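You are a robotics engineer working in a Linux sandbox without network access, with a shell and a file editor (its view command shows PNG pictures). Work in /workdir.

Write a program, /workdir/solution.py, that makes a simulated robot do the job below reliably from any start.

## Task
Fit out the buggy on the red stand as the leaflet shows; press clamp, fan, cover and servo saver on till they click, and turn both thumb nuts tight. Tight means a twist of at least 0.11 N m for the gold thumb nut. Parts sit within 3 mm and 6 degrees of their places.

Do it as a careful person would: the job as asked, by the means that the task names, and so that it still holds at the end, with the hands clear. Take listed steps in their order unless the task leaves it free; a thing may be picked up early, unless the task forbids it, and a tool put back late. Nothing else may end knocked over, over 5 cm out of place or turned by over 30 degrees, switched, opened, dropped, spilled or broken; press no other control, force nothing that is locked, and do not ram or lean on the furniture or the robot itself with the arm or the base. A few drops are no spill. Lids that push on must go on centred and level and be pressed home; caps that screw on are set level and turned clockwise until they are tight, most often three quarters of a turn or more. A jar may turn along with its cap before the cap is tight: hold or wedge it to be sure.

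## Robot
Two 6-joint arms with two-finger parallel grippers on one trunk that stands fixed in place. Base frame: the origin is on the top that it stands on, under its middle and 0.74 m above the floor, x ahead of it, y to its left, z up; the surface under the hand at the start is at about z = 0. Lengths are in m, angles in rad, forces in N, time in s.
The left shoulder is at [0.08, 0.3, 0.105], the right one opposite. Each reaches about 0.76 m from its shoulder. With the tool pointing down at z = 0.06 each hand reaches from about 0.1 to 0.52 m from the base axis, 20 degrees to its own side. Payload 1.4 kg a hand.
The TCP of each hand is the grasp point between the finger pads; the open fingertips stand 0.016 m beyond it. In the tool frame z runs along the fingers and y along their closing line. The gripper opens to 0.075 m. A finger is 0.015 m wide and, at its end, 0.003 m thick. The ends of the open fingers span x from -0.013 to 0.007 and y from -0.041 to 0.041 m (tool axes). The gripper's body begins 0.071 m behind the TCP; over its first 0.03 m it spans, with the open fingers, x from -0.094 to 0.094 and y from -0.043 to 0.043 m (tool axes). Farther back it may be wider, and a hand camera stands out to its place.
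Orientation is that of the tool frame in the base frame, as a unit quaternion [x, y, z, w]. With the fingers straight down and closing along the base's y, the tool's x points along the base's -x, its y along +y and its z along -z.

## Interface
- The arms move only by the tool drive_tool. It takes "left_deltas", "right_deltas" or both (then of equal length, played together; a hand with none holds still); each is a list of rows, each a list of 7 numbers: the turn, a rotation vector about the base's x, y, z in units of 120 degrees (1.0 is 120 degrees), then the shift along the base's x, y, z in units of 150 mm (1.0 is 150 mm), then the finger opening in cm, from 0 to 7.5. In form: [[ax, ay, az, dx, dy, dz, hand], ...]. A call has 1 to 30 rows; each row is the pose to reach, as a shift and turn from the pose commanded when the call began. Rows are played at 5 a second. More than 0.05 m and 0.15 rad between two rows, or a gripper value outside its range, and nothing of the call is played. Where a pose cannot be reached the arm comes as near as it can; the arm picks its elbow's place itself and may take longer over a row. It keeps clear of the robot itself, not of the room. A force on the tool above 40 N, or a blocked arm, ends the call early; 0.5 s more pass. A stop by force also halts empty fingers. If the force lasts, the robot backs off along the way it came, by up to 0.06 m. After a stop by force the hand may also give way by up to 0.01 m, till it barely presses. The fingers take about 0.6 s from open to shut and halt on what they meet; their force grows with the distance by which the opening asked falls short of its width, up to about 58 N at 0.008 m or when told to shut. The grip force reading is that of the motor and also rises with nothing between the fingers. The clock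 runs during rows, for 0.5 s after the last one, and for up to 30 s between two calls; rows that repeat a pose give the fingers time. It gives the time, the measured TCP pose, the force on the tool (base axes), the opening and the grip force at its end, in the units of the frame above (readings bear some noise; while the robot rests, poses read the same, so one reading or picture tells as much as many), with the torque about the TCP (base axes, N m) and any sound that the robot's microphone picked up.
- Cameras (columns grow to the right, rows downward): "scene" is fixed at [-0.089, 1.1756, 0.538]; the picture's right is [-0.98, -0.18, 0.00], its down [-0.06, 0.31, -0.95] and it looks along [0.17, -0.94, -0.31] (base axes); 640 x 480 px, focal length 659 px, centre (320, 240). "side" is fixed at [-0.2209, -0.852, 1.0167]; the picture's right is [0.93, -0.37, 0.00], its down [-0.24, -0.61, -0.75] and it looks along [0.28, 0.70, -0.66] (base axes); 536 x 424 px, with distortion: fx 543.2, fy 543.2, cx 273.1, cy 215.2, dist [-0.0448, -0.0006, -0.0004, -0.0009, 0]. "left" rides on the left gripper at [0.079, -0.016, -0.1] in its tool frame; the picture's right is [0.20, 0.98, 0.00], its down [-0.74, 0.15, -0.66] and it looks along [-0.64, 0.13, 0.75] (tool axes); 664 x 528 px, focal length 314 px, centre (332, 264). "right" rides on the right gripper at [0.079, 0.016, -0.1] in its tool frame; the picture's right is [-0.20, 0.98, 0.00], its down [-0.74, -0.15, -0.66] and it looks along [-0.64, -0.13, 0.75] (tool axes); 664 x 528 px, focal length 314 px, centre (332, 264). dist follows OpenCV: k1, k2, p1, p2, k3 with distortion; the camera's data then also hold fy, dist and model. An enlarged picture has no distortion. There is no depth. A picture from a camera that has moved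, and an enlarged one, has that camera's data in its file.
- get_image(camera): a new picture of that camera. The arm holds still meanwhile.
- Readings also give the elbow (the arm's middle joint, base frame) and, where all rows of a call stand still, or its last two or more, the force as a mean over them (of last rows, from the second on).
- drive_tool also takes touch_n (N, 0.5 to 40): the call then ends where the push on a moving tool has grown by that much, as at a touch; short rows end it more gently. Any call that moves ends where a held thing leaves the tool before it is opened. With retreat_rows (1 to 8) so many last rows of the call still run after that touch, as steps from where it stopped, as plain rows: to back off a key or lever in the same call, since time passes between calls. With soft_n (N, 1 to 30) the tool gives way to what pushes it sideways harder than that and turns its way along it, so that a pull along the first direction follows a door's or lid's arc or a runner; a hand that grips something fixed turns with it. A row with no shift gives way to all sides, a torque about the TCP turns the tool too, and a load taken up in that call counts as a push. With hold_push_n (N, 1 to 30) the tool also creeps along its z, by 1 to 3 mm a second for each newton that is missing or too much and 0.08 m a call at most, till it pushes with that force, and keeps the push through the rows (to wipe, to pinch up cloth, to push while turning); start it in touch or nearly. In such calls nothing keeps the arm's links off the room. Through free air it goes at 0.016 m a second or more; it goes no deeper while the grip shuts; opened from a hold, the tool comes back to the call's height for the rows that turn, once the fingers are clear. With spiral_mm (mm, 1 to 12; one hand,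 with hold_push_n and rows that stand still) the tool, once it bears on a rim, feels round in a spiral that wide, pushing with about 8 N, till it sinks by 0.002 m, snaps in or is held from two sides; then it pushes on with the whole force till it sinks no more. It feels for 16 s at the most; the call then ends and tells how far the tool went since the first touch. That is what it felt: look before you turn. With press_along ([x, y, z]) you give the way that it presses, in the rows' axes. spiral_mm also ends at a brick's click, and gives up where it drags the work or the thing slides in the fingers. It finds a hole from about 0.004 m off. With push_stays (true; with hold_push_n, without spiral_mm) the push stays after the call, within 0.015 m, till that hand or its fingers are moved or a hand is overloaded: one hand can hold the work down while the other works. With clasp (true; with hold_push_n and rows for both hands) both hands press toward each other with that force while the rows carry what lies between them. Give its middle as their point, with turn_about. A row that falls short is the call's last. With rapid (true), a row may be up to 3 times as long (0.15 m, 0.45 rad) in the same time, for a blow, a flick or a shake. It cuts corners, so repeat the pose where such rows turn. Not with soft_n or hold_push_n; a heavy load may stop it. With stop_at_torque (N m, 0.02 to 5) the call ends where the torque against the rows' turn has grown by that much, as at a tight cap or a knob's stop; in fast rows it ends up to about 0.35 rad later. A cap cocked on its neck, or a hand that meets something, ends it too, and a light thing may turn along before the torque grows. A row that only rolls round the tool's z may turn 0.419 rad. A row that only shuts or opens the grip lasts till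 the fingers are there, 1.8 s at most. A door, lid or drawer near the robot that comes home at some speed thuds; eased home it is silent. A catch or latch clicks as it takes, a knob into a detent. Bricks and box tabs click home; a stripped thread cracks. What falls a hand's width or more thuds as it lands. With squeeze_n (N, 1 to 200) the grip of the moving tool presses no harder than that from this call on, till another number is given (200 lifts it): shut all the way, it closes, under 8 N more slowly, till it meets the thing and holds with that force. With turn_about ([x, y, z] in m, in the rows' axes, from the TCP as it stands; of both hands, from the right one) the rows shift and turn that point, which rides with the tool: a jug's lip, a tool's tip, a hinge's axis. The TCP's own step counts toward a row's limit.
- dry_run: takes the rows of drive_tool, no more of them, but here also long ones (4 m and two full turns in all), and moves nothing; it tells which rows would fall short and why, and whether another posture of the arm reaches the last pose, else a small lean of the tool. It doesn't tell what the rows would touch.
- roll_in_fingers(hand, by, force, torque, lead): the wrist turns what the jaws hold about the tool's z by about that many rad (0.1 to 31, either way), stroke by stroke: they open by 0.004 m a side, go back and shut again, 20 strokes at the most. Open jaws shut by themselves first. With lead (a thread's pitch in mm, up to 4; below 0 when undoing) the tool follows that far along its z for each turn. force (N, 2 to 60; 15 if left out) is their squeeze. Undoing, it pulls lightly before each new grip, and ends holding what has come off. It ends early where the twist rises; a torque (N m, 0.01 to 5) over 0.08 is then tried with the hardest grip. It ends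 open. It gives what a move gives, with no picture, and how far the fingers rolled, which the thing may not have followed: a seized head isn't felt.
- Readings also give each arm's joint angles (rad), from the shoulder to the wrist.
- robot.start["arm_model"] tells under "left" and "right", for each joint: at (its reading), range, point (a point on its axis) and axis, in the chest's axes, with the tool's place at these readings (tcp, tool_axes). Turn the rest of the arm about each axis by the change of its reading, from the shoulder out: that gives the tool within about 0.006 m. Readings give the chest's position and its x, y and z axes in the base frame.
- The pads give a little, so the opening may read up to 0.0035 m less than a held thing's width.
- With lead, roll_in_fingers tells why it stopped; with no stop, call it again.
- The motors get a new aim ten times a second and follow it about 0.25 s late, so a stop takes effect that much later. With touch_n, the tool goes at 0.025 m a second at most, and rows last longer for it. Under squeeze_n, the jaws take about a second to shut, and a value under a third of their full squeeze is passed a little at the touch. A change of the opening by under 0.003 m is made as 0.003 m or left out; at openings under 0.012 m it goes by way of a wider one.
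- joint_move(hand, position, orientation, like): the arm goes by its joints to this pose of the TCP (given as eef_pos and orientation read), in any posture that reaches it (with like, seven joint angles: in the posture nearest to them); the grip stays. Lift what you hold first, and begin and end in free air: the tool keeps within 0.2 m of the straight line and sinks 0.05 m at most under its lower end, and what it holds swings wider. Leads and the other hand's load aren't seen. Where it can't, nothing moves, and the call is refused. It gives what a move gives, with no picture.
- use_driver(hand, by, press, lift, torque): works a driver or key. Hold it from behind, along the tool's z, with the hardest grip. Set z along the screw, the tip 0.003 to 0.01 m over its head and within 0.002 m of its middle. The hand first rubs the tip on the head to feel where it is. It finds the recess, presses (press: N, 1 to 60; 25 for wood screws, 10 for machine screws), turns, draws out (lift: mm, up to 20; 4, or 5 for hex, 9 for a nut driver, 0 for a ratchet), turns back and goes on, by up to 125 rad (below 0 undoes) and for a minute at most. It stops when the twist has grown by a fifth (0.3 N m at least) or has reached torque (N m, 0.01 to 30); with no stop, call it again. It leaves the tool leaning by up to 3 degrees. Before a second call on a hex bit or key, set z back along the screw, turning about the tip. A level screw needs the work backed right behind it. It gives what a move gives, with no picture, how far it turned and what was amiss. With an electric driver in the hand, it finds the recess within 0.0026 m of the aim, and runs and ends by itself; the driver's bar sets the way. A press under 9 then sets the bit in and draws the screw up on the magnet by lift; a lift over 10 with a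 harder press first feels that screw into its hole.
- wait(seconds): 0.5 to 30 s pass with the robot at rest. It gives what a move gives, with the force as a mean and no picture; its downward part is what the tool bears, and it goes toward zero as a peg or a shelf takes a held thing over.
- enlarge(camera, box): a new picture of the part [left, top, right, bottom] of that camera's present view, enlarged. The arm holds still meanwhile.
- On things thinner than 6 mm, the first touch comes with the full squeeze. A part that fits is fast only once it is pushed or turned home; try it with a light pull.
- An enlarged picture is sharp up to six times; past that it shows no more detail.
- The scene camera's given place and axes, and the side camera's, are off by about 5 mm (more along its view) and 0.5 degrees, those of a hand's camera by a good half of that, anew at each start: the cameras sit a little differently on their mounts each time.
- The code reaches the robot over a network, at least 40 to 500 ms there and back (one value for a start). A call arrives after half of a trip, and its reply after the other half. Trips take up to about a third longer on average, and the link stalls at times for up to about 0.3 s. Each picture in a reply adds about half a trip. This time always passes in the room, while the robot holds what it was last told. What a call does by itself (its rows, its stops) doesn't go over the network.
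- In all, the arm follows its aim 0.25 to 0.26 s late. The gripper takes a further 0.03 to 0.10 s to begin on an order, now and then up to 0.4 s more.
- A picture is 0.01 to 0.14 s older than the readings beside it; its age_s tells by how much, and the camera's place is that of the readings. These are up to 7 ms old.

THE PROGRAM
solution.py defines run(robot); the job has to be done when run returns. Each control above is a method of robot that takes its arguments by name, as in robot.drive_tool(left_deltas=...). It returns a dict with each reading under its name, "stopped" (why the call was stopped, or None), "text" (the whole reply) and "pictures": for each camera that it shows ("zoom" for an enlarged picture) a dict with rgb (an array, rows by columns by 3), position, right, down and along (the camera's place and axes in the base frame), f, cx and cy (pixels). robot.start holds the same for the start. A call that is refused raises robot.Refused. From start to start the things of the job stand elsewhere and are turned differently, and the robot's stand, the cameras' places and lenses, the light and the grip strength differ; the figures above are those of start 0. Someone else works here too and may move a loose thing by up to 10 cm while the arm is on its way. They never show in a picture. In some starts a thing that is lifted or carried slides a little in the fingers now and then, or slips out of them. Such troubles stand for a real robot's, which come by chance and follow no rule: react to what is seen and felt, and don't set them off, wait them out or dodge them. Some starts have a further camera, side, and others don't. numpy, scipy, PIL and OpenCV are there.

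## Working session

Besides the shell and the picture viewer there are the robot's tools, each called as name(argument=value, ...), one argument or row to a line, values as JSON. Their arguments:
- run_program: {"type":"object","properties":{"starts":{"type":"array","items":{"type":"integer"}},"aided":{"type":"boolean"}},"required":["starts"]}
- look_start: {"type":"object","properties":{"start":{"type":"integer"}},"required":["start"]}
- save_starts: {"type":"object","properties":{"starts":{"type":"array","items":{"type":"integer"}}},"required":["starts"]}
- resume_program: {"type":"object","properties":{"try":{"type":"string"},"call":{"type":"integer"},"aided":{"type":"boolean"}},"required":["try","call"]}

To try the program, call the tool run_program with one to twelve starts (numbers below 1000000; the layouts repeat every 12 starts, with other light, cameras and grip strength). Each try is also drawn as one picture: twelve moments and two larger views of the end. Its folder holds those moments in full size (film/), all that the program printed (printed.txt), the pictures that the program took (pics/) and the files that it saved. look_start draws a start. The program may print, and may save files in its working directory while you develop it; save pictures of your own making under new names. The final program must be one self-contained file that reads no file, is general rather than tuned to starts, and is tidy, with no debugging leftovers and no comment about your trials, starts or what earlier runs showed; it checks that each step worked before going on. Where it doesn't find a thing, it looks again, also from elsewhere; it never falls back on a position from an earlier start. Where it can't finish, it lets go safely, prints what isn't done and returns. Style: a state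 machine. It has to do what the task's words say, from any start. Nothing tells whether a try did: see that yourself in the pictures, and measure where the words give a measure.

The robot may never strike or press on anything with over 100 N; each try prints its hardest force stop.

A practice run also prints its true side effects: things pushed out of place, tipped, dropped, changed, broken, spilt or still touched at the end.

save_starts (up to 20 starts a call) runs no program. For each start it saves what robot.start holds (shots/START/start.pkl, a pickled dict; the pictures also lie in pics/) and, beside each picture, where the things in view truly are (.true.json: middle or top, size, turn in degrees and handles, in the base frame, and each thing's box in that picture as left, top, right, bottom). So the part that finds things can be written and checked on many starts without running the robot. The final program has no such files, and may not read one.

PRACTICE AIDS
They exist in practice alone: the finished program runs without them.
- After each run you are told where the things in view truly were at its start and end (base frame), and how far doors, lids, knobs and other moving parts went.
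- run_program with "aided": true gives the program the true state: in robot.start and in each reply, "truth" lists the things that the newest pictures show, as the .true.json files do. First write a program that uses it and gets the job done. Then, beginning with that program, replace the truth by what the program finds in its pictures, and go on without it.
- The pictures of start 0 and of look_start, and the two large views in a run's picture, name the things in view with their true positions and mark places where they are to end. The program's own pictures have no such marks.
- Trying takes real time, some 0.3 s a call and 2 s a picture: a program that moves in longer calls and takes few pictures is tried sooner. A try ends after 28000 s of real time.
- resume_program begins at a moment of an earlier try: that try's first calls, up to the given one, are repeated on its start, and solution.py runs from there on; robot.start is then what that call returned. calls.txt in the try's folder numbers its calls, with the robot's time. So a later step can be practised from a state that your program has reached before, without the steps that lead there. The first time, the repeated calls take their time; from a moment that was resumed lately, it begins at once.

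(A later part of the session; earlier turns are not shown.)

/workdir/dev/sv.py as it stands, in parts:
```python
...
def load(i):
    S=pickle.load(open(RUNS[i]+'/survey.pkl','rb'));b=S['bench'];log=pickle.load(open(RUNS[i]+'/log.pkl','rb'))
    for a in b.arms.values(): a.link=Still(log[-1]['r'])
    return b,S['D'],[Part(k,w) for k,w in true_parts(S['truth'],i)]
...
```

run_program(
  starts=[48,49,50,51,52,53,54,55],
  aided=true,
)

```text
start 48: the program ran to its end; ended at 1131 s after 506 calls; force stops 0; side effects: none; picture: runs/038_start48/film.png
truly, at the start (base frame, m): silver buggy motor middle [0.443, -0.128, 0.018], turned 143.0 degrees; orange speed controller middle [0.433, 0.221, 0.012], turned -56.0 degrees; purple receiver middle [0.275, 0.191, 0.008], turned -146.0 degrees; red banded servo middle [0.018, 0.131, 0.021], turned -117.0 degrees; long stick pack middle [0.136, -0.084, 0.012], turned 150.0 degrees; blue battery strap middle [0.185, -0.185, 0.007], turned -3.0 degrees; red finned motor clamp middle [0.384, -0.251, 0.013], turned -30.0 degrees; black cooling fan middle [0.326, 0.214, 0.006], turned 95.0 degrees; clear receiver cover middle [0.184, 0.25, 0.01], turned 82.0 degrees; white servo saver middle [0.357, 0.263, 0.006], turned -55.0 degrees; gold thumb nut middle [0.3, 0.297, 0.006], turned 148.0 degrees; club address label middle [0.45, -0.358, 0.075], turned -90.0 degrees; label feeder middle [0.476, -0.358, 0.038], turned -90.0 degrees; front right buggy wheel middle [0.357, 0.175, 0.062], turned to -0.0 degrees (shut 0.0, open 360.0); boxed shocks middle [0.292, -0.32, 0.011], turned -90.0 degrees; boxed bearings middle [0.342, -0.398, 0.012], turned -90.0 degrees
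truly, at the end (base frame, m): silver buggy motor middle [0.304, -0.024, 0.063], turned -1.0 degrees; orange speed controller middle [0.302, 0.028, 0.055], turned -90.0 degrees; purple receiver middle [0.275, 0.191, 0.008], turned -146.0 degrees; red banded servo middle [0.018, 0.131, 0.021], turned -117.0 degrees; long stick pack middle [0.136, -0.084, 0.012], turned 150.0 degrees; blue battery strap middle [0.185, -0.185, 0.007], turned -3.0 degrees; red finned motor clamp middle [0.3, -0.023, 0.077], turned -91.0 degrees; black cooling fan middle [0.302, 0.028, 0.069], turned 90.0 degrees; clear receiver cover middle [0.184, 0.25, 0.01], turned 82.0 degrees; white servo saver middle [0.357, 0.263, 0.006], turned -55.0 degrees; gold thumb nut middle [0.3, 0.297, 0.006], turned 148.0 degrees; brown spares carton left bottom flap middle [0.2, -0.535, 0.008], turned to 0.0 degrees (shut 90.0, open 0.0); brown spares carton left wall middle [0.282, -0.535, 0.008], turned to 2.0 degrees (shut 90.0, open 0.0); brown spares carton front bottom flap middle [0.196, -0.565, 0.002], turned to 0.0 degrees (shut 90.0, open 0.0); boxed servo middle [0.192, -0.398, 0.013], turned -90.0 degrees; brown spares carton middle [0.282, -0.565, 0.002], turned -90.0 degrees
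truly, parts that move: front right buggy wheel turns from 0 (shut) to 360 (open) degrees: -0 at the start, -0 to -0 on the way, 0 at the end; front left buggy wheel turns from 0 (shut) to 360 (open) degrees: -0 at the start, -0 to -0 on the way, 0 at the end; brown spares carton left bottom flap turns from 90 (shut) to 0 (open) degrees: 0 at the start, 0 to 0 on the way, 0 at the end; rear right buggy wheel turns from 0 (shut) to 360 (open) degrees: -0 at the start, -0 to -0 on the way, 0 at the end; rear left buggy wheel turns from 0 (shut) to 360 (open) degrees: -0 at the start, -0 to -0 on the way, 0 at the end; brown spares carton left wall turns from 90 (shut) to 0 (open) degrees: 2 at the start, 2 to 2 on the way, 2 at the end; brown spares carton front bottom flap turns from 90 (shut) to 0 (open) degrees: 0 at the start, 0 to 0 on the way, 0 at the end; door lever turns from 0 (shut) to 40 (open) degrees: -0 at the start, -0 to -0 on the way, -0 at the end

start 49: the program ran to its end; ended at 1221 s after 647 calls; force stops 0; side effects: none; picture: runs/038_start49/film.png
truly, at the start (base frame, m): silver buggy motor middle [0.455, 0.148, 0.018], turned -167.0 degrees; orange speed controller middle [0.244, 0.513, 0.012], turned -131.0 degrees; purple receiver middle [0.397, 0.503, 0.008], turned -142.0 degrees; red banded servo middle [0.103, 0.458, 0.021], turned 74.0 degrees; long stick pack middle [0.174, 0.192, 0.012], turned 21.0 degrees; blue battery strap middle [0.19, -0.003, 0.007], turned 2.0 degrees; red finned motor clamp middle [0.338, 0.099, 0.013], turned 31.0 degrees; black cooling fan middle [0.428, 0.413, 0.006], turned -154.0 degrees; clear receiver cover middle [0.351, 0.564, 0.01], turned -74.0 degrees; white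 servo saver middle [0.207, 0.367, 0.006], turned 165.0 degrees; gold thumb nut middle [0.128, 0.082, 0.006], turned -42.0 degrees; gold thumb nut middle [0.178, 0.471, 0.006], turned 115.0 degrees; brown spares carton left top flap middle [0.414, -0.285, 0.008], turned to 0.0 degrees (shut 90.0, open 0.0); brown spares carton front top flap middle [0.418, -0.315, 0.002], turned to 0.0 degrees (shut 90.0, open 0.0); brown spares carton left wall middle [0.332, -0.285, 0.008], turned to 2.0 degrees (shut 90.0, open 0.0); boxed bearings middle [0.392, -0.148, 0.012], turned -90.0 degrees
truly, at the end (base frame, m): silver buggy motor middle [0.355, 0.226, 0.063], turned 0.0 degrees; orange speed controller middle [0.353, 0.278, 0.055], turned -90.0 degrees; purple receiver middle [0.352, 0.326, 0.051], turned -90.0 degrees; red banded servo middle [0.352, 0.371, 0.064], turned -89.0 degrees; long stick pack middle [0.285, 0.294, 0.055], turned -90.0 degrees; blue battery strap middle [0.284, 0.294, 0.074], turned -89.0 degrees; red finned motor clamp middle [0.35, 0.227, 0.077], turned -90.0 degrees; black cooling fan middle [0.353, 0.278, 0.069], turned 0.0 degrees; clear receiver cover middle [0.352, 0.326, 0.053], turned 90.0 degrees; white servo saver middle [0.342, 0.379, 0.086], turned -89.0 degrees; gold thumb nut middle [0.128, 0.082, 0.006], turned -42.0 degrees; gold thumb nut middle [0.178, 0.471, 0.006], turned 115.0 degrees; buggy chassis middle [0.32, 0.304, 0.076], turned -90.0 degrees; rear left buggy wheel middle [0.233, 0.165, 0.062], turned to 0.0 degrees (shut 0.0, open 360.0); front left buggy wheel middle [0.233, 0.425, 0.062], turned to 0.0 degrees (shut 0.0, open 360.0); rear right buggy wheel middle [0.407, 0.165, 0.062], turned to 0.0 degrees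 (shut 0.0, open 360.0)
truly, parts that move: brown spares carton left top flap turns from 90 (shut) to 0 (open) degrees: 0 at the start, 0 to 0 on the way, 0 at the end; brown spares carton front top flap turns from 90 (shut) to 0 (open) degrees: 0 at the start, 0 to 0 on the way, 0 at the end; brown spares carton left wall turns from 90 (shut) to 0 (open) degrees: 2 at the start, 2 to 2 on the way, 2 at the end; front left buggy wheel turns from 0 (shut) to 360 (open) degrees: -0 at the start, -0 to -0 on the way, 0 at the end; front right buggy wheel turns from 0 (shut) to 360 (open) degrees: -0 at the start, -0 to -0 on the way, 0 at the end; brown spares carton back bottom flap turns from 90 (shut) to 0 (open) degrees: 0 at the start, 0 to 0 on the way, 0 at the end; rear left buggy wheel turns from 0 (shut) to 360 (open) degrees: -0 at the start, -0 to -0 on the way, 0 at the end; rear right buggy wheel turns from 0 (shut) to 360 (open) degrees: -0 at the start, -0 to -0 on the way, 0 at the end

start 50: the program ran to its end; ended at 1370 s after 645 calls; force stops 0; side effects: none; picture: runs/038_start50/film.png
truly, at the start (base frame, m): silver buggy motor middle [0.51, -0.198, 0.018], turned 6.0 degrees; orange speed controller middle [0.37, 0.212, 0.012], turned -88.0 degrees; purple receiver middle [0.411, 0.029, 0.008], turned -6.0 degrees; red banded servo middle [0.305, 0.271, 0.021], turned 104.0 degrees; long stick pack middle [0.249, -0.122, 0.012], turned 34.0 degrees; blue battery strap middle [0.235, -0.237, 0.007], turned -17.0 degrees; red finned motor clamp middle [0.372, -0.17, 0.013], turned 90.0 degrees; black cooling fan middle [0.296, 0.189, 0.006], turned 7.0 degrees; clear receiver cover middle [0.362, 0.132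, 0.01], turned -166.0 degrees; white servo saver middle [0.12, -0.069, 0.006], turned -152.0 degrees; gold thumb nut middle [0.044, 0.109, 0.006], turned 3.0 degrees; club address label middle [0.45, -0.358, 0.075], turned -90.0 degrees; label feeder middle [0.476, -0.358, 0.038], turned -90.0 degrees; front right buggy wheel middle [0.357, 0.175, 0.062], turned to -0.0 degrees (shut 0.0, open 360.0); boxed shocks middle [0.292, -0.32, 0.011], turned -90.0 degrees; boxed bearings middle [0.342, -0.398, 0.012], turned -90.0 degrees
truly, at the end (base frame, m): silver buggy motor middle [0.303, -0.006, 0.063], turned 0.0 degrees; orange speed controller middle [0.302, 0.046, 0.055], turned 90.0 degrees; purple receiver middle [0.411, 0.029, 0.008], turned -6.0 degrees; red banded servo middle [0.118, 0.063, 0.021], turned 110.0 degrees; long stick pack middle [0.249, -0.122, 0.012], turned 34.0 degrees; blue battery strap middle [0.21, 0.269, 0.042], turned -83.0 degrees; red finned motor clamp middle [0.299, -0.005, 0.077], turned 90.0 degrees; black cooling fan middle [0.296, 0.189, 0.006], turned 7.0 degrees; clear receiver cover middle [0.362, 0.132, 0.01], turned -166.0 degrees; white servo saver middle [-0.038, -0.119, 0.006], turned 30.0 degrees; gold thumb nut middle [0.061, -0.07, 0.006], turned -77.0 degrees; gold thumb nut middle [0.044, 0.109, 0.006], turned 3.0 degrees; rear left buggy wheel middle [0.182, -0.067, 0.062], turned to -61.4 degrees (shut 0.0, open 360.0); buggy chassis middle [0.27, 0.072, 0.076], turned -90.0 degrees; rear right buggy wheel middle [0.356, -0.067, 0.062], turned to 1.5 degrees (shut 0.0, open 360.0); front left buggy wheel middle [0.183, 0.193, 0.062], turned to -0.9 degrees (shut 0.0, open 360.0)
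truly, parts that move: front right buggy wheel turns from 0 (shut) to 360 (open) degrees: -0 at the start, -0 to 1.5 on the way, 1.5 at the end; front left buggy wheel turns from 0 (shut) to 360 (open) degrees: -0 at the start, -0.9 to -0 on the way, -0.9 at the end; brown spares carton left bottom flap turns from 90 (shut) to 0 (open) degrees: 0 at the start, 0 to 0 on the way, 0 at the end; rear right buggy wheel turns from 0 (shut) to 360 (open) degrees: -0 at the start, -0 to 1.5 on the way, 1.5 at the end; rear left buggy wheel turns from 0 (shut) to 360 (open) degrees: -0 at the start, -61.4 to -0 on the way, -61.4 at the end; brown spares carton left wall turns from 90 (shut) to 0 (open) degrees: 2 at the start, 2 to 2 on the way, 2 at the end; brown spares carton front bottom flap turns from 90 (shut) to 0 (open) degrees: 0 at the start, 0 to 0 on the way, 0 at the end

start 51: the program ran to its end; ended at 2222 s after 1060 calls; force stops 0; side effects: none; picture: runs/038_start51/film.png
truly, at the start (base frame, m): silver buggy motor middle [0.49, 0.076, 0.018], turned -179.0 degrees; orange speed controller middle [0.362, 0.163, 0.012], turned -133.0 degrees; purple receiver middle [0.412, 0.23, 0.008], turned -97.0 degrees; red banded servo middle [0.209, 0.221, 0.021], turned -179.0 degrees; long stick pack middle [0.348, -0.134, 0.012], turned 48.0 degrees; blue battery strap middle [0.199, -0.113, 0.007], turned 98.0 degrees; red finned motor clamp middle [0.606, -0.146, 0.013], turned 64.0 degrees; black cooling fan middle [0.482, 0.179, 0.006], turned -144.0 degrees; clear receiver cover middle [0.111, 0.157, 0.01], turned 55.0 degrees; white servo saver middle [0.146, 0.067, 0.006], turned 165.0 degrees; gold thumb nut middle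 [0.423, 0.015, 0.006], turned 0.0 degrees; gold thumb nut middle [0.463, -0.11, 0.006], turned -52.0 degrees; boxed shocks middle [0.342, -0.32, 0.011], turned -90.0 degrees; club address label middle [0.5, -0.358, 0.075], turned -90.0 degrees; front right buggy wheel middle [0.407, 0.175, 0.062], turned to -0.0 degrees (shut 0.0, open 360.0); boxed bearings middle [0.392, -0.398, 0.012], turned -90.0 degrees
truly, at the end (base frame, m): silver buggy motor middle [0.353, -0.023, 0.063], turned 0.0 degrees; orange speed controller middle [0.351, 0.027, 0.055], turned -90.0 degrees; purple receiver middle [0.352, 0.076, 0.051], turned -90.0 degrees; red banded servo middle [0.351, 0.121, 0.064], turned -90.0 degrees; long stick pack middle [0.285, 0.045, 0.055], turned -90.0 degrees; blue battery strap middle [0.283, 0.045, 0.074], turned 90.0 degrees; red finned motor clamp middle [0.35, -0.023, 0.077], turned -90.0 degrees; black cooling fan middle [0.351, 0.027, 0.069], turned -89.0 degrees; clear receiver cover middle [0.352, 0.076, 0.053], turned 90.0 degrees; white servo saver middle [0.342, 0.129, 0.086], turned -91.0 degrees; gold thumb nut middle [0.284, -0.035, 0.076], turned 83.0 degrees; gold thumb nut middle [0.283, 0.125, 0.076], turned 88.0 degrees; brown spares carton left bottom flap middle [0.25, -0.535, 0.008], turned to 0.0 degrees (shut 90.0, open 0.0); brown spares carton front bottom flap middle [0.246, -0.565, 0.002], turned to 0.0 degrees (shut 90.0, open 0.0); boxed servo middle [0.242, -0.398, 0.013], turned -90.0 degrees; brown spares carton left wall middle [0.332, -0.535, 0.008], turned to 2.0 degrees (shut 90.0, open 0.0)
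truly, parts that move: front right buggy wheel turns from 0 (shut) to 360 (open) degrees: -0 at the start, -0 to -0 on the way, -0 at the end; front left buggy wheel turns from 0 (shut) to 360 (open) degrees: -0 at the start, -0 to -0 on the way, -0 at the end; rear right buggy wheel turns from 0 (shut) to 360 (open) degrees: -0 at the start, -0 to -0 on the way, -0 at the end; rear left buggy wheel turns from 0 (shut) to 360 (open) degrees: -0 at the start, -0 to -0 on the way, -0 at the end; brown spares carton left bottom flap turns from 90 (shut) to 0 (open) degrees: 0 at the start, 0 to 0 on the way, 0 at the end; brown spares carton front bottom flap turns from 90 (shut) to 0 (open) degrees: 0 at the start, 0 to 0 on the way, 0 at the end; brown spares carton left wall turns from 90 (shut) to 0 (open) degrees: 2 at the start, 2 to 2 on the way, 2 at the end
12 of 12 parts are fitted.

start 52: the program ran to its end; ended at 2537 s after 1146 calls; force stops 0; side effects: none; picture: runs/038_start52/film.png
truly, at the start (base frame, m): silver buggy motor middle [0.417, -0.024, 0.018], turned -165.0 degrees; orange speed controller middle [0.138, 0.213, 0.012], turned -74.0 degrees; purple receiver middle [0.193, 0.297, 0.008], turned 110.0 degrees; red banded servo middle [0.112, 0.112, 0.021], turned 19.0 degrees; long stick pack middle [0.219, -0.136, 0.012], turned -152.0 degrees; blue battery strap middle [0.308, -0.226, 0.007], turned 2.0 degrees; red finned motor clamp middle [0.377, -0.158, 0.013], turned -132.0 degrees; black cooling fan middle [0.424, 0.037, 0.006], turned 70.0 degrees; white servo saver middle [0.342, 0.301, 0.006], turned 34.0 degrees; gold thumb nut middle [0.194, 0.167, 0.006], turned -55.0 degrees; gold thumb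 nut middle [0.11, -0.102, 0.006], turned 74.0 degrees; club address label middle [0.45, -0.358, 0.075], turned -90.0 degrees; label feeder middle [0.476, -0.358, 0.038], turned -90.0 degrees; front right buggy wheel middle [0.357, 0.175, 0.062], turned to -0.0 degrees (shut 0.0, open 360.0); boxed shocks middle [0.292, -0.32, 0.011], turned -90.0 degrees; boxed bearings middle [0.342, -0.398, 0.012], turned -90.0 degrees
truly, at the end (base frame, m): silver buggy motor middle [0.304, -0.023, 0.063], turned 0.0 degrees; orange speed controller middle [0.302, 0.028, 0.055], turned 90.0 degrees; purple receiver middle [0.302, 0.076, 0.051], turned -90.0 degrees; red banded servo middle [0.302, 0.121, 0.064], turned -90.0 degrees; long stick pack middle [0.235, 0.044, 0.055], turned -90.0 degrees; blue battery strap middle [0.235, 0.044, 0.074], turned 90.0 degrees; red finned motor clamp middle [0.3, -0.023, 0.077], turned -90.0 degrees; black cooling fan middle [0.302, 0.028, 0.069], turned 90.0 degrees; clear receiver cover middle [0.302, 0.076, 0.053], turned -90.0 degrees; white servo saver middle [0.292, 0.129, 0.086], turned -90.0 degrees; gold thumb nut middle [0.234, 0.124, 0.076], turned -78.0 degrees; gold thumb nut middle [0.234, -0.036, 0.076], turned 55.0 degrees; brown spares carton left bottom flap middle [0.2, -0.535, 0.008], turned to 0.0 degrees (shut 90.0, open 0.0); brown spares carton left wall middle [0.282, -0.535, 0.008], turned to 2.0 degrees (shut 90.0, open 0.0); brown spares carton front bottom flap middle [0.196, -0.565, 0.002], turned to 0.0 degrees (shut 90.0, open 0.0); boxed servo middle [0.192, -0.398, 0.013], turned -90.0 degrees
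truly, parts that move: front right buggy wheel turns from 0 (shut) to 360 (open) degrees: -0 at the start, -0 to -0 on the way, 0 at the end; front left buggy wheel turns from 0 (shut) to 360 (open) degrees: -0 at the start, -0 to 6.9 on the way, 6.4 at the end; brown spares carton left bottom flap turns from 90 (shut) to 0 (open) degrees: 0 at the start, 0 to 0 on the way, 0 at the end; rear right buggy wheel turns from 0 (shut) to 360 (open) degrees: -0 at the start, -0 to -0 on the way, 0 at the end; rear left buggy wheel turns from 0 (shut) to 360 (open) degrees: -0 at the start, -0 to -0 on the way, 0 at the end; brown spares carton left wall turns from 90 (shut) to 0 (open) degrees: 2 at the start, 2 to 2 on the way, 2 at the end; brown spares carton front bottom flap turns from 90 (shut) to 0 (open) degrees: 0 at the start, 0 to 0 on the way, 0 at the end
12 of 12 parts are fitted.

start 53: the program ran to its end; ended at 2625 s after 1290 calls; force stops 0; side effects: none; picture: runs/038_start53/film.png
truly, at the start (base frame, m): silver buggy motor middle [0.143, 0.093, 0.018], turned -133.0 degrees; orange speed controller middle [0.126, 0.421, 0.012], turned 117.0 degrees; purple receiver middle [0.438, 0.422, 0.008], turned 106.0 degrees; red banded servo middle [0.359, 0.453, 0.021], turned 141.0 degrees; long stick pack middle [0.368, 0.073, 0.012], turned -10.0 degrees; blue battery strap middle [0.327, -0.099, 0.007], turned 2.0 degrees; black cooling fan middle [0.138, 0.229, 0.006], turned 86.0 degrees; clear receiver cover middle [0.191, 0.328, 0.01], turned 161.0 degrees; white servo saver middle [0.375, 0.396, 0.006], turned 6.0 degrees; gold thumb nut middle [0.317, 0.323, 0.006], turned -103.0 degrees; gold thumb nut middle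 [0.419, 0.306, 0.006], turned 128.0 degrees; front right buggy wheel middle [0.407, 0.325, 0.062], turned to -0.0 degrees (shut 0.0, open 360.0); boxed bearings middle [0.392, -0.248, 0.012], turned -90.0 degrees; buggy chassis middle [0.32, 0.204, 0.076], turned -90.0 degrees; club address label middle [0.5, -0.208, 0.075], turned -90.0 degrees; boxed pinions middle [0.325, -0.248, 0.01], turned -90.0 degrees
truly, at the end (base frame, m): silver buggy motor middle [0.354, 0.127, 0.063], turned 0.0 degrees; orange speed controller middle [0.351, 0.178, 0.055], turned -90.0 degrees; purple receiver middle [0.352, 0.226, 0.051], turned -90.0 degrees; red banded servo middle [0.351, 0.271, 0.064], turned -90.0 degrees; long stick pack middle [0.284, 0.195, 0.055], turned -90.0 degrees; blue battery strap middle [0.283, 0.196, 0.074], turned 90.0 degrees; red finned motor clamp middle [0.35, 0.127, 0.077], turned -90.0 degrees; black cooling fan middle [0.351, 0.178, 0.069], turned -1.0 degrees; clear receiver cover middle [0.352, 0.226, 0.053], turned -90.0 degrees; white servo saver middle [0.341, 0.279, 0.086], turned -91.0 degrees; gold thumb nut middle [0.284, 0.115, 0.076], turned 56.0 degrees; gold thumb nut middle [0.284, 0.275, 0.076], turned -68.0 degrees; front left buggy wheel middle [0.233, 0.325, 0.062], turned to -0.0 degrees (shut 0.0, open 360.0); brown spares carton back bottom flap middle [0.246, -0.555, 0.011], turned to 0.0 degrees (shut 90.0, open 0.0); brown spares carton back wall middle [0.332, -0.555, 0.011], turned to 178.0 degrees (shut 90.0, open 0.0); brown spares carton front bottom flap middle [0.246, -0.415, 0.002], turned to 0.0 degrees (shut 90.0, open 0.0)
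truly, parts that move: front right buggy wheel turns from 0 (shut) to 360 (open) degrees: -0 at the start, -1.9 to 24.8 on the way, 24.8 at the end; front left buggy wheel turns from 0 (shut) to 360 (open) degrees: -0 at the start, -0 to -0 on the way, -0 at the end; rear right buggy wheel turns from 0 (shut) to 360 (open) degrees: -0 at the start, -0 to -0 on the way, -0 at the end; rear left buggy wheel turns from 0 (shut) to 360 (open) degrees: -0 at the start, -0 to 1.4 on the way, 1.4 at the end; brown spares carton back bottom flap turns from 90 (shut) to 0 (open) degrees: 0 at the start, 0 to 0 on the way, 0 at the end; brown spares carton back wall turns from 90 (shut) to 0 (open) degrees: 178 at the start, 178 to 178 on the way, 178 at the end; brown spares carton front bottom flap turns from 90 (shut) to 0 (open) degrees: 0 at the start, 0 to 0 on the way, 0 at the end; brown spares carton left bottom flap turns from 90 (shut) to 0 (open) degrees: 0 at the start, 0 to 0 on the way, 0 at the end
12 of 12 parts are fitted.

start 54: the program ran to its end; ended at 957 s after 471 calls; force stops 0; side effects: none; picture: runs/038_start54/film.png
truly, at the start (base frame, m): silver buggy motor middle [0.585, -0.146, 0.018], turned -88.0 degrees; orange speed controller middle [0.414, 0.293, 0.012], turned 170.0 degrees; purple receiver middle [0.306, 0.354, 0.008], turned 123.0 degrees; red banded servo middle [0.277, 0.3, 0.021], turned 110.0 degrees; long stick pack middle [0.208, -0.085, 0.012], turned -11.0 degrees; blue battery strap middle [0.243, -0.189, 0.007], turned 21.0 degrees; red finned motor clamp middle [0.444, 0.004, 0.013], turned 58.0 degrees; black cooling fan middle [0.427, 0.097, 0.006], turned 42.0 degrees; clear receiver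 cover middle [0.188, 0.258, 0.01], turned -89.0 degrees; white servo saver middle [0.186, 0.16, 0.006], turned 58.0 degrees; gold thumb nut middle [0.272, 0.201, 0.006], turned 105.0 degrees; front right buggy wheel middle [0.407, 0.225, 0.062], turned to -0.0 degrees (shut 0.0, open 360.0); club address label middle [0.5, -0.308, 0.075], turned -90.0 degrees; boxed bearings middle [0.392, -0.348, 0.012], turned -90.0 degrees; boxed shocks middle [0.342, -0.27, 0.011], turned -90.0 degrees; boxed pinions middle [0.325, -0.348, 0.01], turned -90.0 degrees
truly, at the end (base frame, m): silver buggy motor middle [0.354, 0.027, 0.063], turned 0.0 degrees; orange speed controller middle [0.352, 0.078, 0.055], turned 90.0 degrees; purple receiver middle [0.352, 0.126, 0.051], turned -90.0 degrees; red banded servo middle [0.277, 0.3, 0.021], turned 110.0 degrees; long stick pack middle [0.208, -0.085, 0.012], turned -11.0 degrees; blue battery strap middle [0.119, 0.085, 0.007], turned 90.0 degrees; red finned motor clamp middle [0.35, 0.027, 0.077], turned 90.0 degrees; black cooling fan middle [0.352, 0.078, 0.069], turned 0.0 degrees; clear receiver cover middle [0.188, 0.258, 0.01], turned -89.0 degrees; white servo saver middle [0.186, 0.16, 0.006], turned 58.0 degrees; gold thumb nut middle [0.272, 0.201, 0.006], turned 105.0 degrees; front left buggy wheel middle [0.233, 0.225, 0.062], turned to -0.0 degrees (shut 0.0, open 360.0); front right buggy wheel middle [0.407, 0.225, 0.062], turned to -0.0 degrees (shut 0.0, open 360.0); buggy chassis middle [0.32, 0.104, 0.076], turned -90.0 degrees; rear left buggy wheel middle [0.233, -0.035, 0.062], turned to -0.0 degrees (shut 0.0, open 360.0); brown spares carton left bottom flap middle [0.25, -0.485, 0.008], turned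 to 0.0 degrees (shut 90.0, open 0.0)
truly, parts that move: front right buggy wheel turns from 0 (shut) to 360 (open) degrees: -0 at the start, -0 to -0 on the way, -0 at the end; front left buggy wheel turns from 0 (shut) to 360 (open) degrees: -0 at the start, -0 to -0 on the way, -0 at the end; rear right buggy wheel turns from 0 (shut) to 360 (open) degrees: -0 at the start, -0 to -0 on the way, -0 at the end; rear left buggy wheel turns from 0 (shut) to 360 (open) degrees: -0 at the start, -0 to -0 on the way, -0 at the end; brown spares carton left bottom flap turns from 90 (shut) to 0 (open) degrees: 0 at the start, 0 to 0 on the way, 0 at the end; brown spares carton left wall turns from 90 (shut) to 0 (open) degrees: 2 at the start, 2 to 2 on the way, 2 at the end; brown spares carton back bottom flap turns from 90 (shut) to 0 (open) degrees: 0 at the start, 0 to 0 on the way, 0 at the end; brown spares carton back wall turns from 90 (shut) to 0 (open) degrees: 178 at the start, 178 to 178 on the way, 178 at the end

start 55: the program ran to its end; ended at 1813 s after 930 calls; force stops 0; side effects: none; picture: runs/038_start55/film.png
truly, at the start (base frame, m): silver buggy motor middle [0.359, 0.091, 0.018], turned 157.0 degrees; orange speed controller middle [0.081, 0.531, 0.012], turned 8.0 degrees; purple receiver middle [0.217, 0.322, 0.008], turned 81.0 degrees; red banded servo middle [0.454, 0.617, 0.021], turned -88.0 degrees; long stick pack middle [0.204, 0.087, 0.012], turned 1.0 degrees; blue battery strap middle [0.365, 0.015, 0.007], turned -6.0 degrees; red finned motor clamp middle [0.509, 0.189, 0.013], turned 132.0 degrees; black cooling fan middle [0.453, 0.311, 0.006], turned 99.0 degrees; clear receiver cover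 middle [0.554, 0.563, 0.01], turned 123.0 degrees; white servo saver middle [0.384, 0.179, 0.006], turned -169.0 degrees; gold thumb nut middle [0.45, 0.227, 0.006], turned 0.0 degrees; buggy chassis middle [0.32, 0.304, 0.076], turned -90.0 degrees; brown spares carton left top flap middle [0.414, -0.285, 0.008], turned to 0.0 degrees (shut 90.0, open 0.0); brown spares carton front top flap middle [0.418, -0.315, 0.002], turned to 0.0 degrees (shut 90.0, open 0.0); brown spares carton left wall middle [0.332, -0.285, 0.008], turned to 2.0 degrees (shut 90.0, open 0.0); brown spares carton middle [0.332, -0.315, 0.002], turned -90.0 degrees
truly, at the end (base frame, m): silver buggy motor middle [0.354, 0.226, 0.063], turned 0.0 degrees; orange speed controller middle [0.352, 0.278, 0.055], turned -90.0 degrees; purple receiver middle [0.352, 0.326, 0.051], turned -90.0 degrees; red banded servo middle [0.352, 0.371, 0.064], turned -90.0 degrees; long stick pack middle [0.285, 0.295, 0.055], turned -90.0 degrees; blue battery strap middle [0.284, 0.295, 0.074], turned 90.0 degrees; red finned motor clamp middle [0.35, 0.227, 0.077], turned 90.0 degrees; black cooling fan middle [0.352, 0.278, 0.069], turned -180.0 degrees; clear receiver cover middle [0.352, 0.326, 0.053], turned 90.0 degrees; white servo saver middle [0.342, 0.379, 0.086], turned -92.0 degrees; gold thumb nut middle [0.284, 0.375, 0.076], turned -140.0 degrees; gold thumb nut middle [0.284, 0.215, 0.076], turned -17.0 degrees; front left buggy wheel middle [0.234, 0.426, 0.062], turned to 0.0 degrees (shut 0.0, open 360.0); brown spares carton back bottom flap middle [0.246, -0.455, 0.011], turned to 0.0 degrees (shut 90.0, open 0.0); front right buggy wheel middle [0.408, 0.425, 0.062], turned to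 0.0 degrees (shut 0.0, open 360.0); brown spares carton back wall middle [0.332, -0.455, 0.011], turned to 178.0 degrees (shut 90.0, open 0.0)
truly, parts that move: brown spares carton left top flap turns from 90 (shut) to 0 (open) degrees: 0 at the start, 0 to 0 on the way, 0 at the end; brown spares carton front top flap turns from 90 (shut) to 0 (open) degrees: 0 at the start, 0 to 0 on the way, 0 at the end; brown spares carton left wall turns from 90 (shut) to 0 (open) degrees: 2 at the start, 2 to 2 on the way, 2 at the end; rear right buggy wheel turns from 0 (shut) to 360 (open) degrees: -0 at the start, -0 to -0 on the way, 0 at the end; front right buggy wheel turns from 0 (shut) to 360 (open) degrees: -0 at the start, -0 to -0 on the way, 0 at the end; rear left buggy wheel turns from 0 (shut) to 360 (open) degrees: -0 at the start, -0 to -0 on the way, 0 at the end; front left buggy wheel turns from 0 (shut) to 360 (open) degrees: -0 at the start, -0 to -0 on the way, 0 at the end; brown spares carton back bottom flap turns from 90 (shut) to 0 (open) degrees: 0 at the start, 0 to 0 on the way, 0 at the end
12 of 12 parts are fitted.
```

```bash
cd /workdir && cat > dev/tr.sh <<'EOF'
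#!/bin/bash
# dev/tr.sh RUN: troubles and ends
for d in /workdir/runs/$1_start*; do echo "== $(basename $d) $(grep END $d/out.txt)"; grep -E "TROUBLE|Error|REACH|off after" $d/out.txt | cut -c1-130; done
EOF
chmod +x dev/tr.sh; dev/tr.sh 038; for s in 48 49 50 54; do echo "=== $s"; tail -14 runs/038_start$s/out.txt | cut -c1-150; done
```

```text
== 038_start48 506 1081s END cpu 266.1 step 4
370 764s TROUBLE the fan does not go into its place
== 038_start49 647 1099s END cpu 216.7 step 10
375 761s TROUBLE the cover is not where it was
462 864s    REACH : row 4 (row 4: the arm would meet the robot's body; short by 0.004 m and 0.0 rad)
463 865s TROUBLE the left arm stopped: a pose was out of reach
470 884s    REACH : row 26 (row 26: the arm would meet the robot's body; short by 0.01 m and 0.0 rad)
471 885s TROUBLE the left arm stopped: a pose was out of reach
477 895s    REACH : row 7 (row 7: the arm would meet the robot's body; short by 0.006 m and 0.052 rad)
478 896s TROUBLE the left arm stopped: a pose was out of reach
484 908s    REACH : row 12 (row 12: the arm would meet the robot's body; short by 0.014 m and 0.017 rad)
485 908s TROUBLE the left arm stopped: a pose was out of reach
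491 917s    REACH : row 9 (row 9: the arm would meet the robot's body; short by 0.017 m and 0.0 rad)
492 917s TROUBLE the left arm stopped: a pose was out of reach
498 932s    REACH : row 12 (row 12: the arm would meet the robot's body; short by 0.016 m and 0.017 rad)
499 933s TROUBLE the left arm stopped: a pose was out of reach
505 944s    REACH : row 12 (row 12: the arm would meet the robot's body; short by 0.009 m and 0.0 rad)
506 944s TROUBLE the left arm stopped: a pose was out of reach
646 1099s TROUBLE there is no way to take the thumb nut
== 038_start50 645 1272s END cpu 351.5 step 3
36 97s off after travel [27.6 2.99 20.7 -6.3 20.8 17.1]
78 203s off after travel [-0.73 -18.7 32.9 -11.3 -0.98 3.8]
134 459s TROUBLE the fingers do not get round the motor
376 739s TROUBLE the fingers did not close on the strap as they should
393 782s TROUBLE the left arm stopped: stopped in row 30 (left hand): the held thing left the tool; the commanded pose is now the 
442 893s off after travel [9.3 -8.9 38.3 -40.5 19.0 17.7]
460 931s off after travel [16.9 32.7 -45.2 19.0 14.3 12.0]
495 1014s TROUBLE there is no way to take the fan
556 1140s TROUBLE there is no way to take the fan
564 1151s TROUBLE there is no way to take the fan
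577 1171s TROUBLE there is no way to take the fan
611 1227s TROUBLE the fan is not where it was
644 1271s TROUBLE the fingers did not close on the fan as they should
== 038_start51 1060 1645s END cpu 254.2 step 12
21 58s off after travel [-6.8 22.4 -27.2 15.4 -4.4 -7.9]
85 309s off after travel [-11.0 -20.9 25.3 -14.8 -6.8 -5.0]
159 493s off after travel [2.72 -23.2 43.4 -20.6 1.52 0.13]
272 629s off after travel [0.6 -22.8 37.0 -4.9 1.77 -4.0]
316 679s off after travel [-8.1 -26.4 9.5 9.7 -3.2 -7.2]
487 913s off after travel [1.44 -10.7 29.8 -24.6 -2.65 3.7]
797 1239s off after travel [-15.9 -9.1 -9.5 9.6 -42.9 -8.8]
945 1441s TROUBLE the buggy is not where it was
== 038_start52 1146 1851s END cpu 293.0 step 12
167 502s TROUBLE the motor has not gone home
176 510s TROUBLE the fingers do not get round the motor
186 517s TROUBLE the fingers do not get round the motor
268 605s off after travel [0.85 -11.4 31.1 -18.5 -1.02 4.5]
302 648s    REACH : row 4 (row 4: the arm would meet the robot's body; short by 0.009 m and 0.0 rad)
303 648s TROUBLE the left arm stopped: a pose was out of reach
315 670s TROUBLE the strap is not where it was
378 778s    REACH : row 20 (row 20: the arm would meet the robot's body; short by 0.006 m and 0.0 rad)
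379 778s TROUBLE the left arm stopped: a pose was out of reach
392 797s TROUBLE the fingers do not get round the speed controller
541 979s TROUBLE the fan does not go into its place
== 038_start53 1290 2035s END cpu 329.3 step 12
61 164s    REACH : row 5 (row 5: the arm is stretched; short by 0.01 m and 0.017 rad)
62 165s TROUBLE the right arm stopped: a pose was out of reach
84 301s off after travel [8.4 19.4 -21.8 12.8 4.9 5.2]
131 462s off after travel [23.0 -21.2 31.6 -8.3 28.9 15.8]
366 721s TROUBLE the fan does not go into its place
726 1202s off after travel [19.1 -4.0 -16.9 11.0 33.2 10.0]
730 1206s off after travel [-3.4 33.2 -54.8 28.9 -2.89 -7.5]
752 1236s off after travel [1.66 44.8 -90.2 43.9 -0.5 0.62]
1014 1639s TROUBLE there is no way to take the thumb nut
1018 1647s TROUBLE there is no way to take the thumb nut
1022 1655s TROUBLE there is no way to take the thumb nut
1026 1661s TROUBLE there is no way to take the thumb nut
1150 1833s TROUBLE the thumb nut does not go into its place
1177 1858s TROUBLE the buggy is not where it was
1288 2035s off after travel [11.5 8.8 -25.8 18.3 4.5 7.1]
== 038_start54 471 923s END cpu 218.0 step 5
20 49s off after travel [-11.6 -19.0 26.4 -8.7 -5.5 -6.9]
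222 590s off after travel [2.63 23.1 -15.8 9.7 -2.33 6.4]
228 602s off after travel [1.56 -12.3 73.0 -35.1 1.19 6.8]
399 756s    REACH : row 6 (row 6: the arm would meet the robot's body; short by 0.008 m and 0.0 rad)
400 756s TROUBLE the left arm stopped: a pose was out of reach
409 779s    REACH : row 9 (row 9: the arm would meet the robot's body; short by 0.011 m and 0.0 rad)
410 779s TROUBLE the left arm stopped: a pose was out of reach
419 798s    REACH : row 6 (row 6: the arm would meet the robot's body; short by 0.013 m and 0.0 rad)
420 798s TROUBLE the left arm stopped: a pose was out of reach
427 813s    REACH : row 15 (row 15: the arm would meet the robot's body; short by 0.008 m and 0.035 rad)
428 813s TROUBLE the left arm stopped: a pose was out of reach
434 833s    REACH : row 22 (row 22: the arm would meet the robot's body; short by 0.007 m and 0.017 rad)
435 833s TROUBLE the left arm stopped: a pose was out of reach
441 850s    REACH : row 15 (row 15: the arm would meet the robot's body; short by 0.007 m and 0.017 rad)
442 851s TROUBLE the left arm stopped: a pose was out of reach
450 876s    REACH : row 6 (row 6: the arm would meet the robot's body; short by 0.014 m and 0.0 rad)
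451 877s TROUBLE the left arm stopped: a pose was out of reach
460 902s    REACH : row 6 (row 6: the arm would meet the robot's body; short by 0.014 m and 0.0 rad)
461 903s TROUBLE the left arm stopped: a pose was out of reach
469 923s    REACH : row 6 (row 6: the arm would meet the robot's body; short by 0.007 m and 0.0 rad)
470 923s TROUBLE the left arm stopped: a pose was out of reach
== 038_start55 930 1557s END cpu 278.6 step 12
160 448s TROUBLE the motor has not gone home
167 458s TROUBLE the fingers do not get round the motor
175 464s TROUBLE the fingers do not get round the motor
360 643s    REACH : row 3 (row 3: the arm would meet the robot's body; short by 0.004 m and 0.0 rad)
361 643s TROUBLE the left arm stopped: a pose was out of reach
466 767s TROUBLE the fingers do not get round the servo
514 862s TROUBLE the right arm has no free way
535 936s TROUBLE the right arm has no free way
558 1007s TROUBLE the right arm has no free way
=== 48
497 1060s part receiver 0.04 767 [4.1 0.52 0.1] [-0 0 2.78]
497 1060s    cand receiver 0.2 0.04 767 FALSE
497 1062s part receiver 0.08 781 [0.76 -5.3 0.08] [-0 -0 -1.56]
497 1062s    cand receiver 0.17 0.08 781 FALSE
497 1062s identified 0.05 receiver
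497 1062s missing ['receiver']
497 1065s explore 25.2 1111.4
500 1069s buggy right 1 3 [-0.29 -0.25 -0.22 -0.59 0.37 0.5]
500 1072s explore 40.6 1092.0
502 1074s buggy right 0.63 155 [1.91 -0.85 0.55 1.13 -5.6 -1.51]
502 1076s explore 27.6 1070.1
505 1080s buggy left 0 0 [0 0 0 0 0 0]
506 1081s CHECKPOINT search 4
506 1081s END cpu 266.1 step 4
=== 49
635 1089s tap [-3.8 -0.13 0]
636 1090s    sink 10.0 [-3.3 0.73 9.8 0.38 -0.01 1.59] [0.1 -0.3 5.9]
637 1092s tap [0.07 -0.11 0.37]
638 1092s    sink 10.0 [-0.61 0.24 7.6 0.03 -0.08 0.83] [2.6 0.1 -0.1]
639 1093s    sink 6.0 [-0.67 0.18 5.0 0.06 -0.12 0.92] [1.1 -0.5 1.4]
640 1094s    sink 0 [-0.68 -0.26 0.24 0.05 -0.03 0.8] [0.2 1.1 4.7]
645 1097s buggy left 0.85 634 [-0.62 0.18 -0.06 -2.4 1.73 1.95]
645 1097s part strap 0.97 507 [-0.02 -0.72 -0.72] [0.38 -0.02 0.62]
645 1097s    truth strap at [-36.0 -1 74.0] yaw 1 tilt 0 | error [-0.02 0.23 -0.72] -0.38
645 1097s home? -0.14 1.17 [-0.02 -0.72] 0.62
646 1098s CHECKPOINT choose 10
646 1099s TROUBLE there is no way to take the thumb nut
647 1099s CHECKPOINT recover 10
647 1099s END cpu 216.7 step 10
=== 50
630 1255s guess fan 0.36 [-129.9 -101.6]
633 1259s buggy right 0.3 617 [-2.07 -0.92 0.04 -0.51 7.8 -4.3]
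633 1259s part fan 0.86 74 [0.11 -2.03 -0.02] [-0 0.03 0.69]
633 1260s    cand fan 0.73 0.86 74 FALSE
633 1260s identified 0.73 fan
633 1260s missing []
634 1260s CHECKPOINT choose 3
634 1265s MOVE fan right 4.3 12.0 > 0.63 12.0 [50.0 -235.0 0] 0 tip [0 9.0 5.0] w 28.0
636 1268s part fan 0 0 [0 -0 0] [-0 -0 -0]
636 1268s    truth fan at [26.0 126.0 6.0] yaw 97.0 tilt 0 | error [-124.0 -229.5 -0.5] -1.84
641 1270s grip [0.49 -0.58 0.81] 0 28.0 41.4 [-0.1 0 0.9]
644 1271s TROUBLE the fingers did not close on the fan as they should
645 1272s CHECKPOINT recover 3
645 1272s END cpu 351.5 step 3
=== 54
465 909s    cand cover 0.69 0.5 411 TRUE [-0.11 -8.7] 0
465 910s part cover 0.13 379 [-1 -1.73 0.05] [0 0.03 -1.22]
465 910s    cand cover 0.62 0.13 379 TURNED [-4.8 -5.4] 36
465 910s part cover 0.9 412 [0.79 0.58 0.12] [0.03 -0.03 -0.65]
465 910s    cand cover 0.62 0.9 412 TRUE [-0.38 -0.48] 0
465 910s identified 0.75 cover
466 911s CHECKPOINT choose 5
466 919s MOVE cover left 4.0 6.0 > 1.03 6.0 seat 0 tip [0 11.0 7.0] w 45.6
468 922s part cover 1 189 [-0.64 -0.24 -1.71] [-0 -0.05 0.84]
468 922s    truth cover at [-132.0 163.0 10.0] yaw 1 tilt 0 | error [-0.91 -0.49 -2.21] 0.71
469 923s    REACH : row 6 (row 6: the arm would meet the robot's body; short by 0.007 m and 0.0 rad)
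470 923s TROUBLE the left arm stopped: a pose was out of reach
471 923s CHECKPOINT recover 5
471 923s END cpu 218.0 step 5
```

```bash
cd /workdir && cat dev/d6.py | head -50; sed -n 40,60p src/s5_planning.py; python - <<'EOF'
import pickle
L=pickle.load(open('/workdir/runs/038_start54/log.pkl','rb'))
print(L[398]['r']['text'][:900])
EOF
```

```text
from g1 import *
import re
from scipy.optimize import least_squares
sets=[]
for run,gap in(('019',.075),('020',.02)):
    M=[]
    for Q,t in pickle.load(open(glob.glob(f'/workdir/runs/{run}*')[0]+'/dry.pkl','rb')):
        m=re.search(r'short: row ([\d, ]+) \(row \d+: ([^;]*);',t)
        if m and 'body' in m[2]:
            k=int(m[1].split(',')[0])-1
            if k>7: M.append((Q[k-1]+Q[k])/2)
    q=np.array(M);F=link_frames('left',q);q=q[F[6][:,1,3]>.11];F=link_frames('left',q)
    up,fore,wrist,neck,palm,fing=arm_spheres('left',F,gap);C=finger_cloud(gap);C=C[C[:,2]>-.061]
    sets.append((q,gap,F,up,np.concatenate([wrist,neck],1),palm[:,:-2],palm[:,-2:],placed(F[6],np.c_[C,0*C[:,0]])))
O=arm_base('left')*(1,1,0)
def boxd(s,hx,hy,top):
    p=s[...,:3]-O;d=np.stack([np.abs(p[...,0])-hx,np.abs(p[...,1])-hy,p[...,2]-top],-1)
    return (norm(np.maximum(d,0))+np.minimum(d.max(-1),0)-s[...,3]).min(-1)
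def cyl(F,s,x,hx,hy,z,hz):
    p=apply(inv(F[0]),s[...,:3]);d=np.stack([np.abs(p[...,0]-x)-hx,np.abs(p[...,1])-hy,np.abs(p[...,2]-z)-hz],-1)
    return (norm(np.maximum(d,0))+np.minimum(d.max(-1),0)-s[...,3]).min(-1)
def G(p):
    p=p*MM
    return np.hstack([np.array([[boxd(x,*p[:3])-p[3]-e,cyl(F,x,*p[4:9])-p[3]-e,sphere_gap(x,up)-p[9]-e] for x,e in((wrist,p[10]),(palm,p[11]),(cam,p[12]),(fing,0))]).reshape(12,-1)*1000 for q,gap,F,up,wrist,palm,cam,fing in sets])
if __name__=='__main__':
  p0=np.array([37,101,50,10,10,40,35,-10,40,5,0,0,0.])
  r=least_squares(lambda p:np.r_[G(p).min(0),(p-p0)*.02],p0,loss='soft_l1',f_scale=4);print(r.cost,r.x.round())
  g=G(r.x);m=g.min(0);n=len(sets[0][0]);print(np.percentile(m[:n],[0,5,25,50,75,95,100]).round(),np.percentile(m[n:],[0,5,25,50,75,95,100]).round())
  for j in range(12):
    u=g.argmin(0)==j
    if u.any(): print('   ',['wrist','palm','cam','fing'][j//3],['box','col','up'][j%3],u.sum(),np.percentile(m[u],[0,10,50,90,100]).round())
def finger_cloud(gap, points=FINGER_POINTS):
    one = points + Y * gap / 2
    return np.vstack([one, one * (1, -1, 1)])


@functools.lru_cache(maxsize=40)
def finger_spheres(gap):
    rows = [((0, 2, 12), (0, 6, -14), 9), ((-14, 4, -2), (-24, 6, -14), 9), ((-4, 10, -28), (-34, 10, -28), 15),
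            ((-6, 14, -54), (-80, 14, -60), 20)]
    one = np.vstack([beads(*row) for row in rows]) + (0, gap / 2, 0, 0)
    return np.vstack([one, one * (1, -1, 1, 1)])


def arm_spheres(hand, frames, gap):
    """Spheres round the links, the palm and the fingers."""
    links = [placed(frames[k], spheres) for k, spheres in LINK_SPHERES]
    return links + [placed(frames[6], palm_spheres(hand)), placed(frames[6], finger_spheres(gap))]


def own_room(hand, q, gap):
    """How far a posture is from those that the robot refuses, as it keeps well off its own body."""
clock: 791.6
left_eef_pos: [0.1825, 0.3224, 0.0279]
left_orientation: [0.708, -0.706, 0.033, 0.014]
left_force: [0.7, 2.5, 2.0]
left_wrist_torque: [0.01, 0.02, -0.01]
left_opening: 0.0599
left_gripper_force: 0.2
left_joint angles: [-0.581, -0.466, 0.0, 2.583, 1.037, 1.501, 0.991]
left_elbow: [-0.023, 0.246, 0.3411]
left hand out of reach, approached as far as the arm can: row 6 (row 6: the arm would meet the robot's body; short by 0.008 m and 0.0 rad)
right_eef_pos: [0.2239, -0.5063, 0.3853]
right_orientation: [0.387, 0.797, -0.199, 0.418]
right_force: [0.1, -0.3, 0.0]
right_wrist_torque: [-0.01, 0.03, -0.04]
right_opening: 0.0574
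right_gripper_force: 0.1
right_joint angles: [-0.902, -0.307, 0.0, 1.19, 1.295, 1.567, 0.005]
right_elbow: [0.023, -0.253, 0.3569]
left joints allow a turn about the tool's z of: [0.873, 0.0]
chest position: [-0.0001, -0.0001, 0.1052]
chest axes: [[1.0, 0.0, 0.
```

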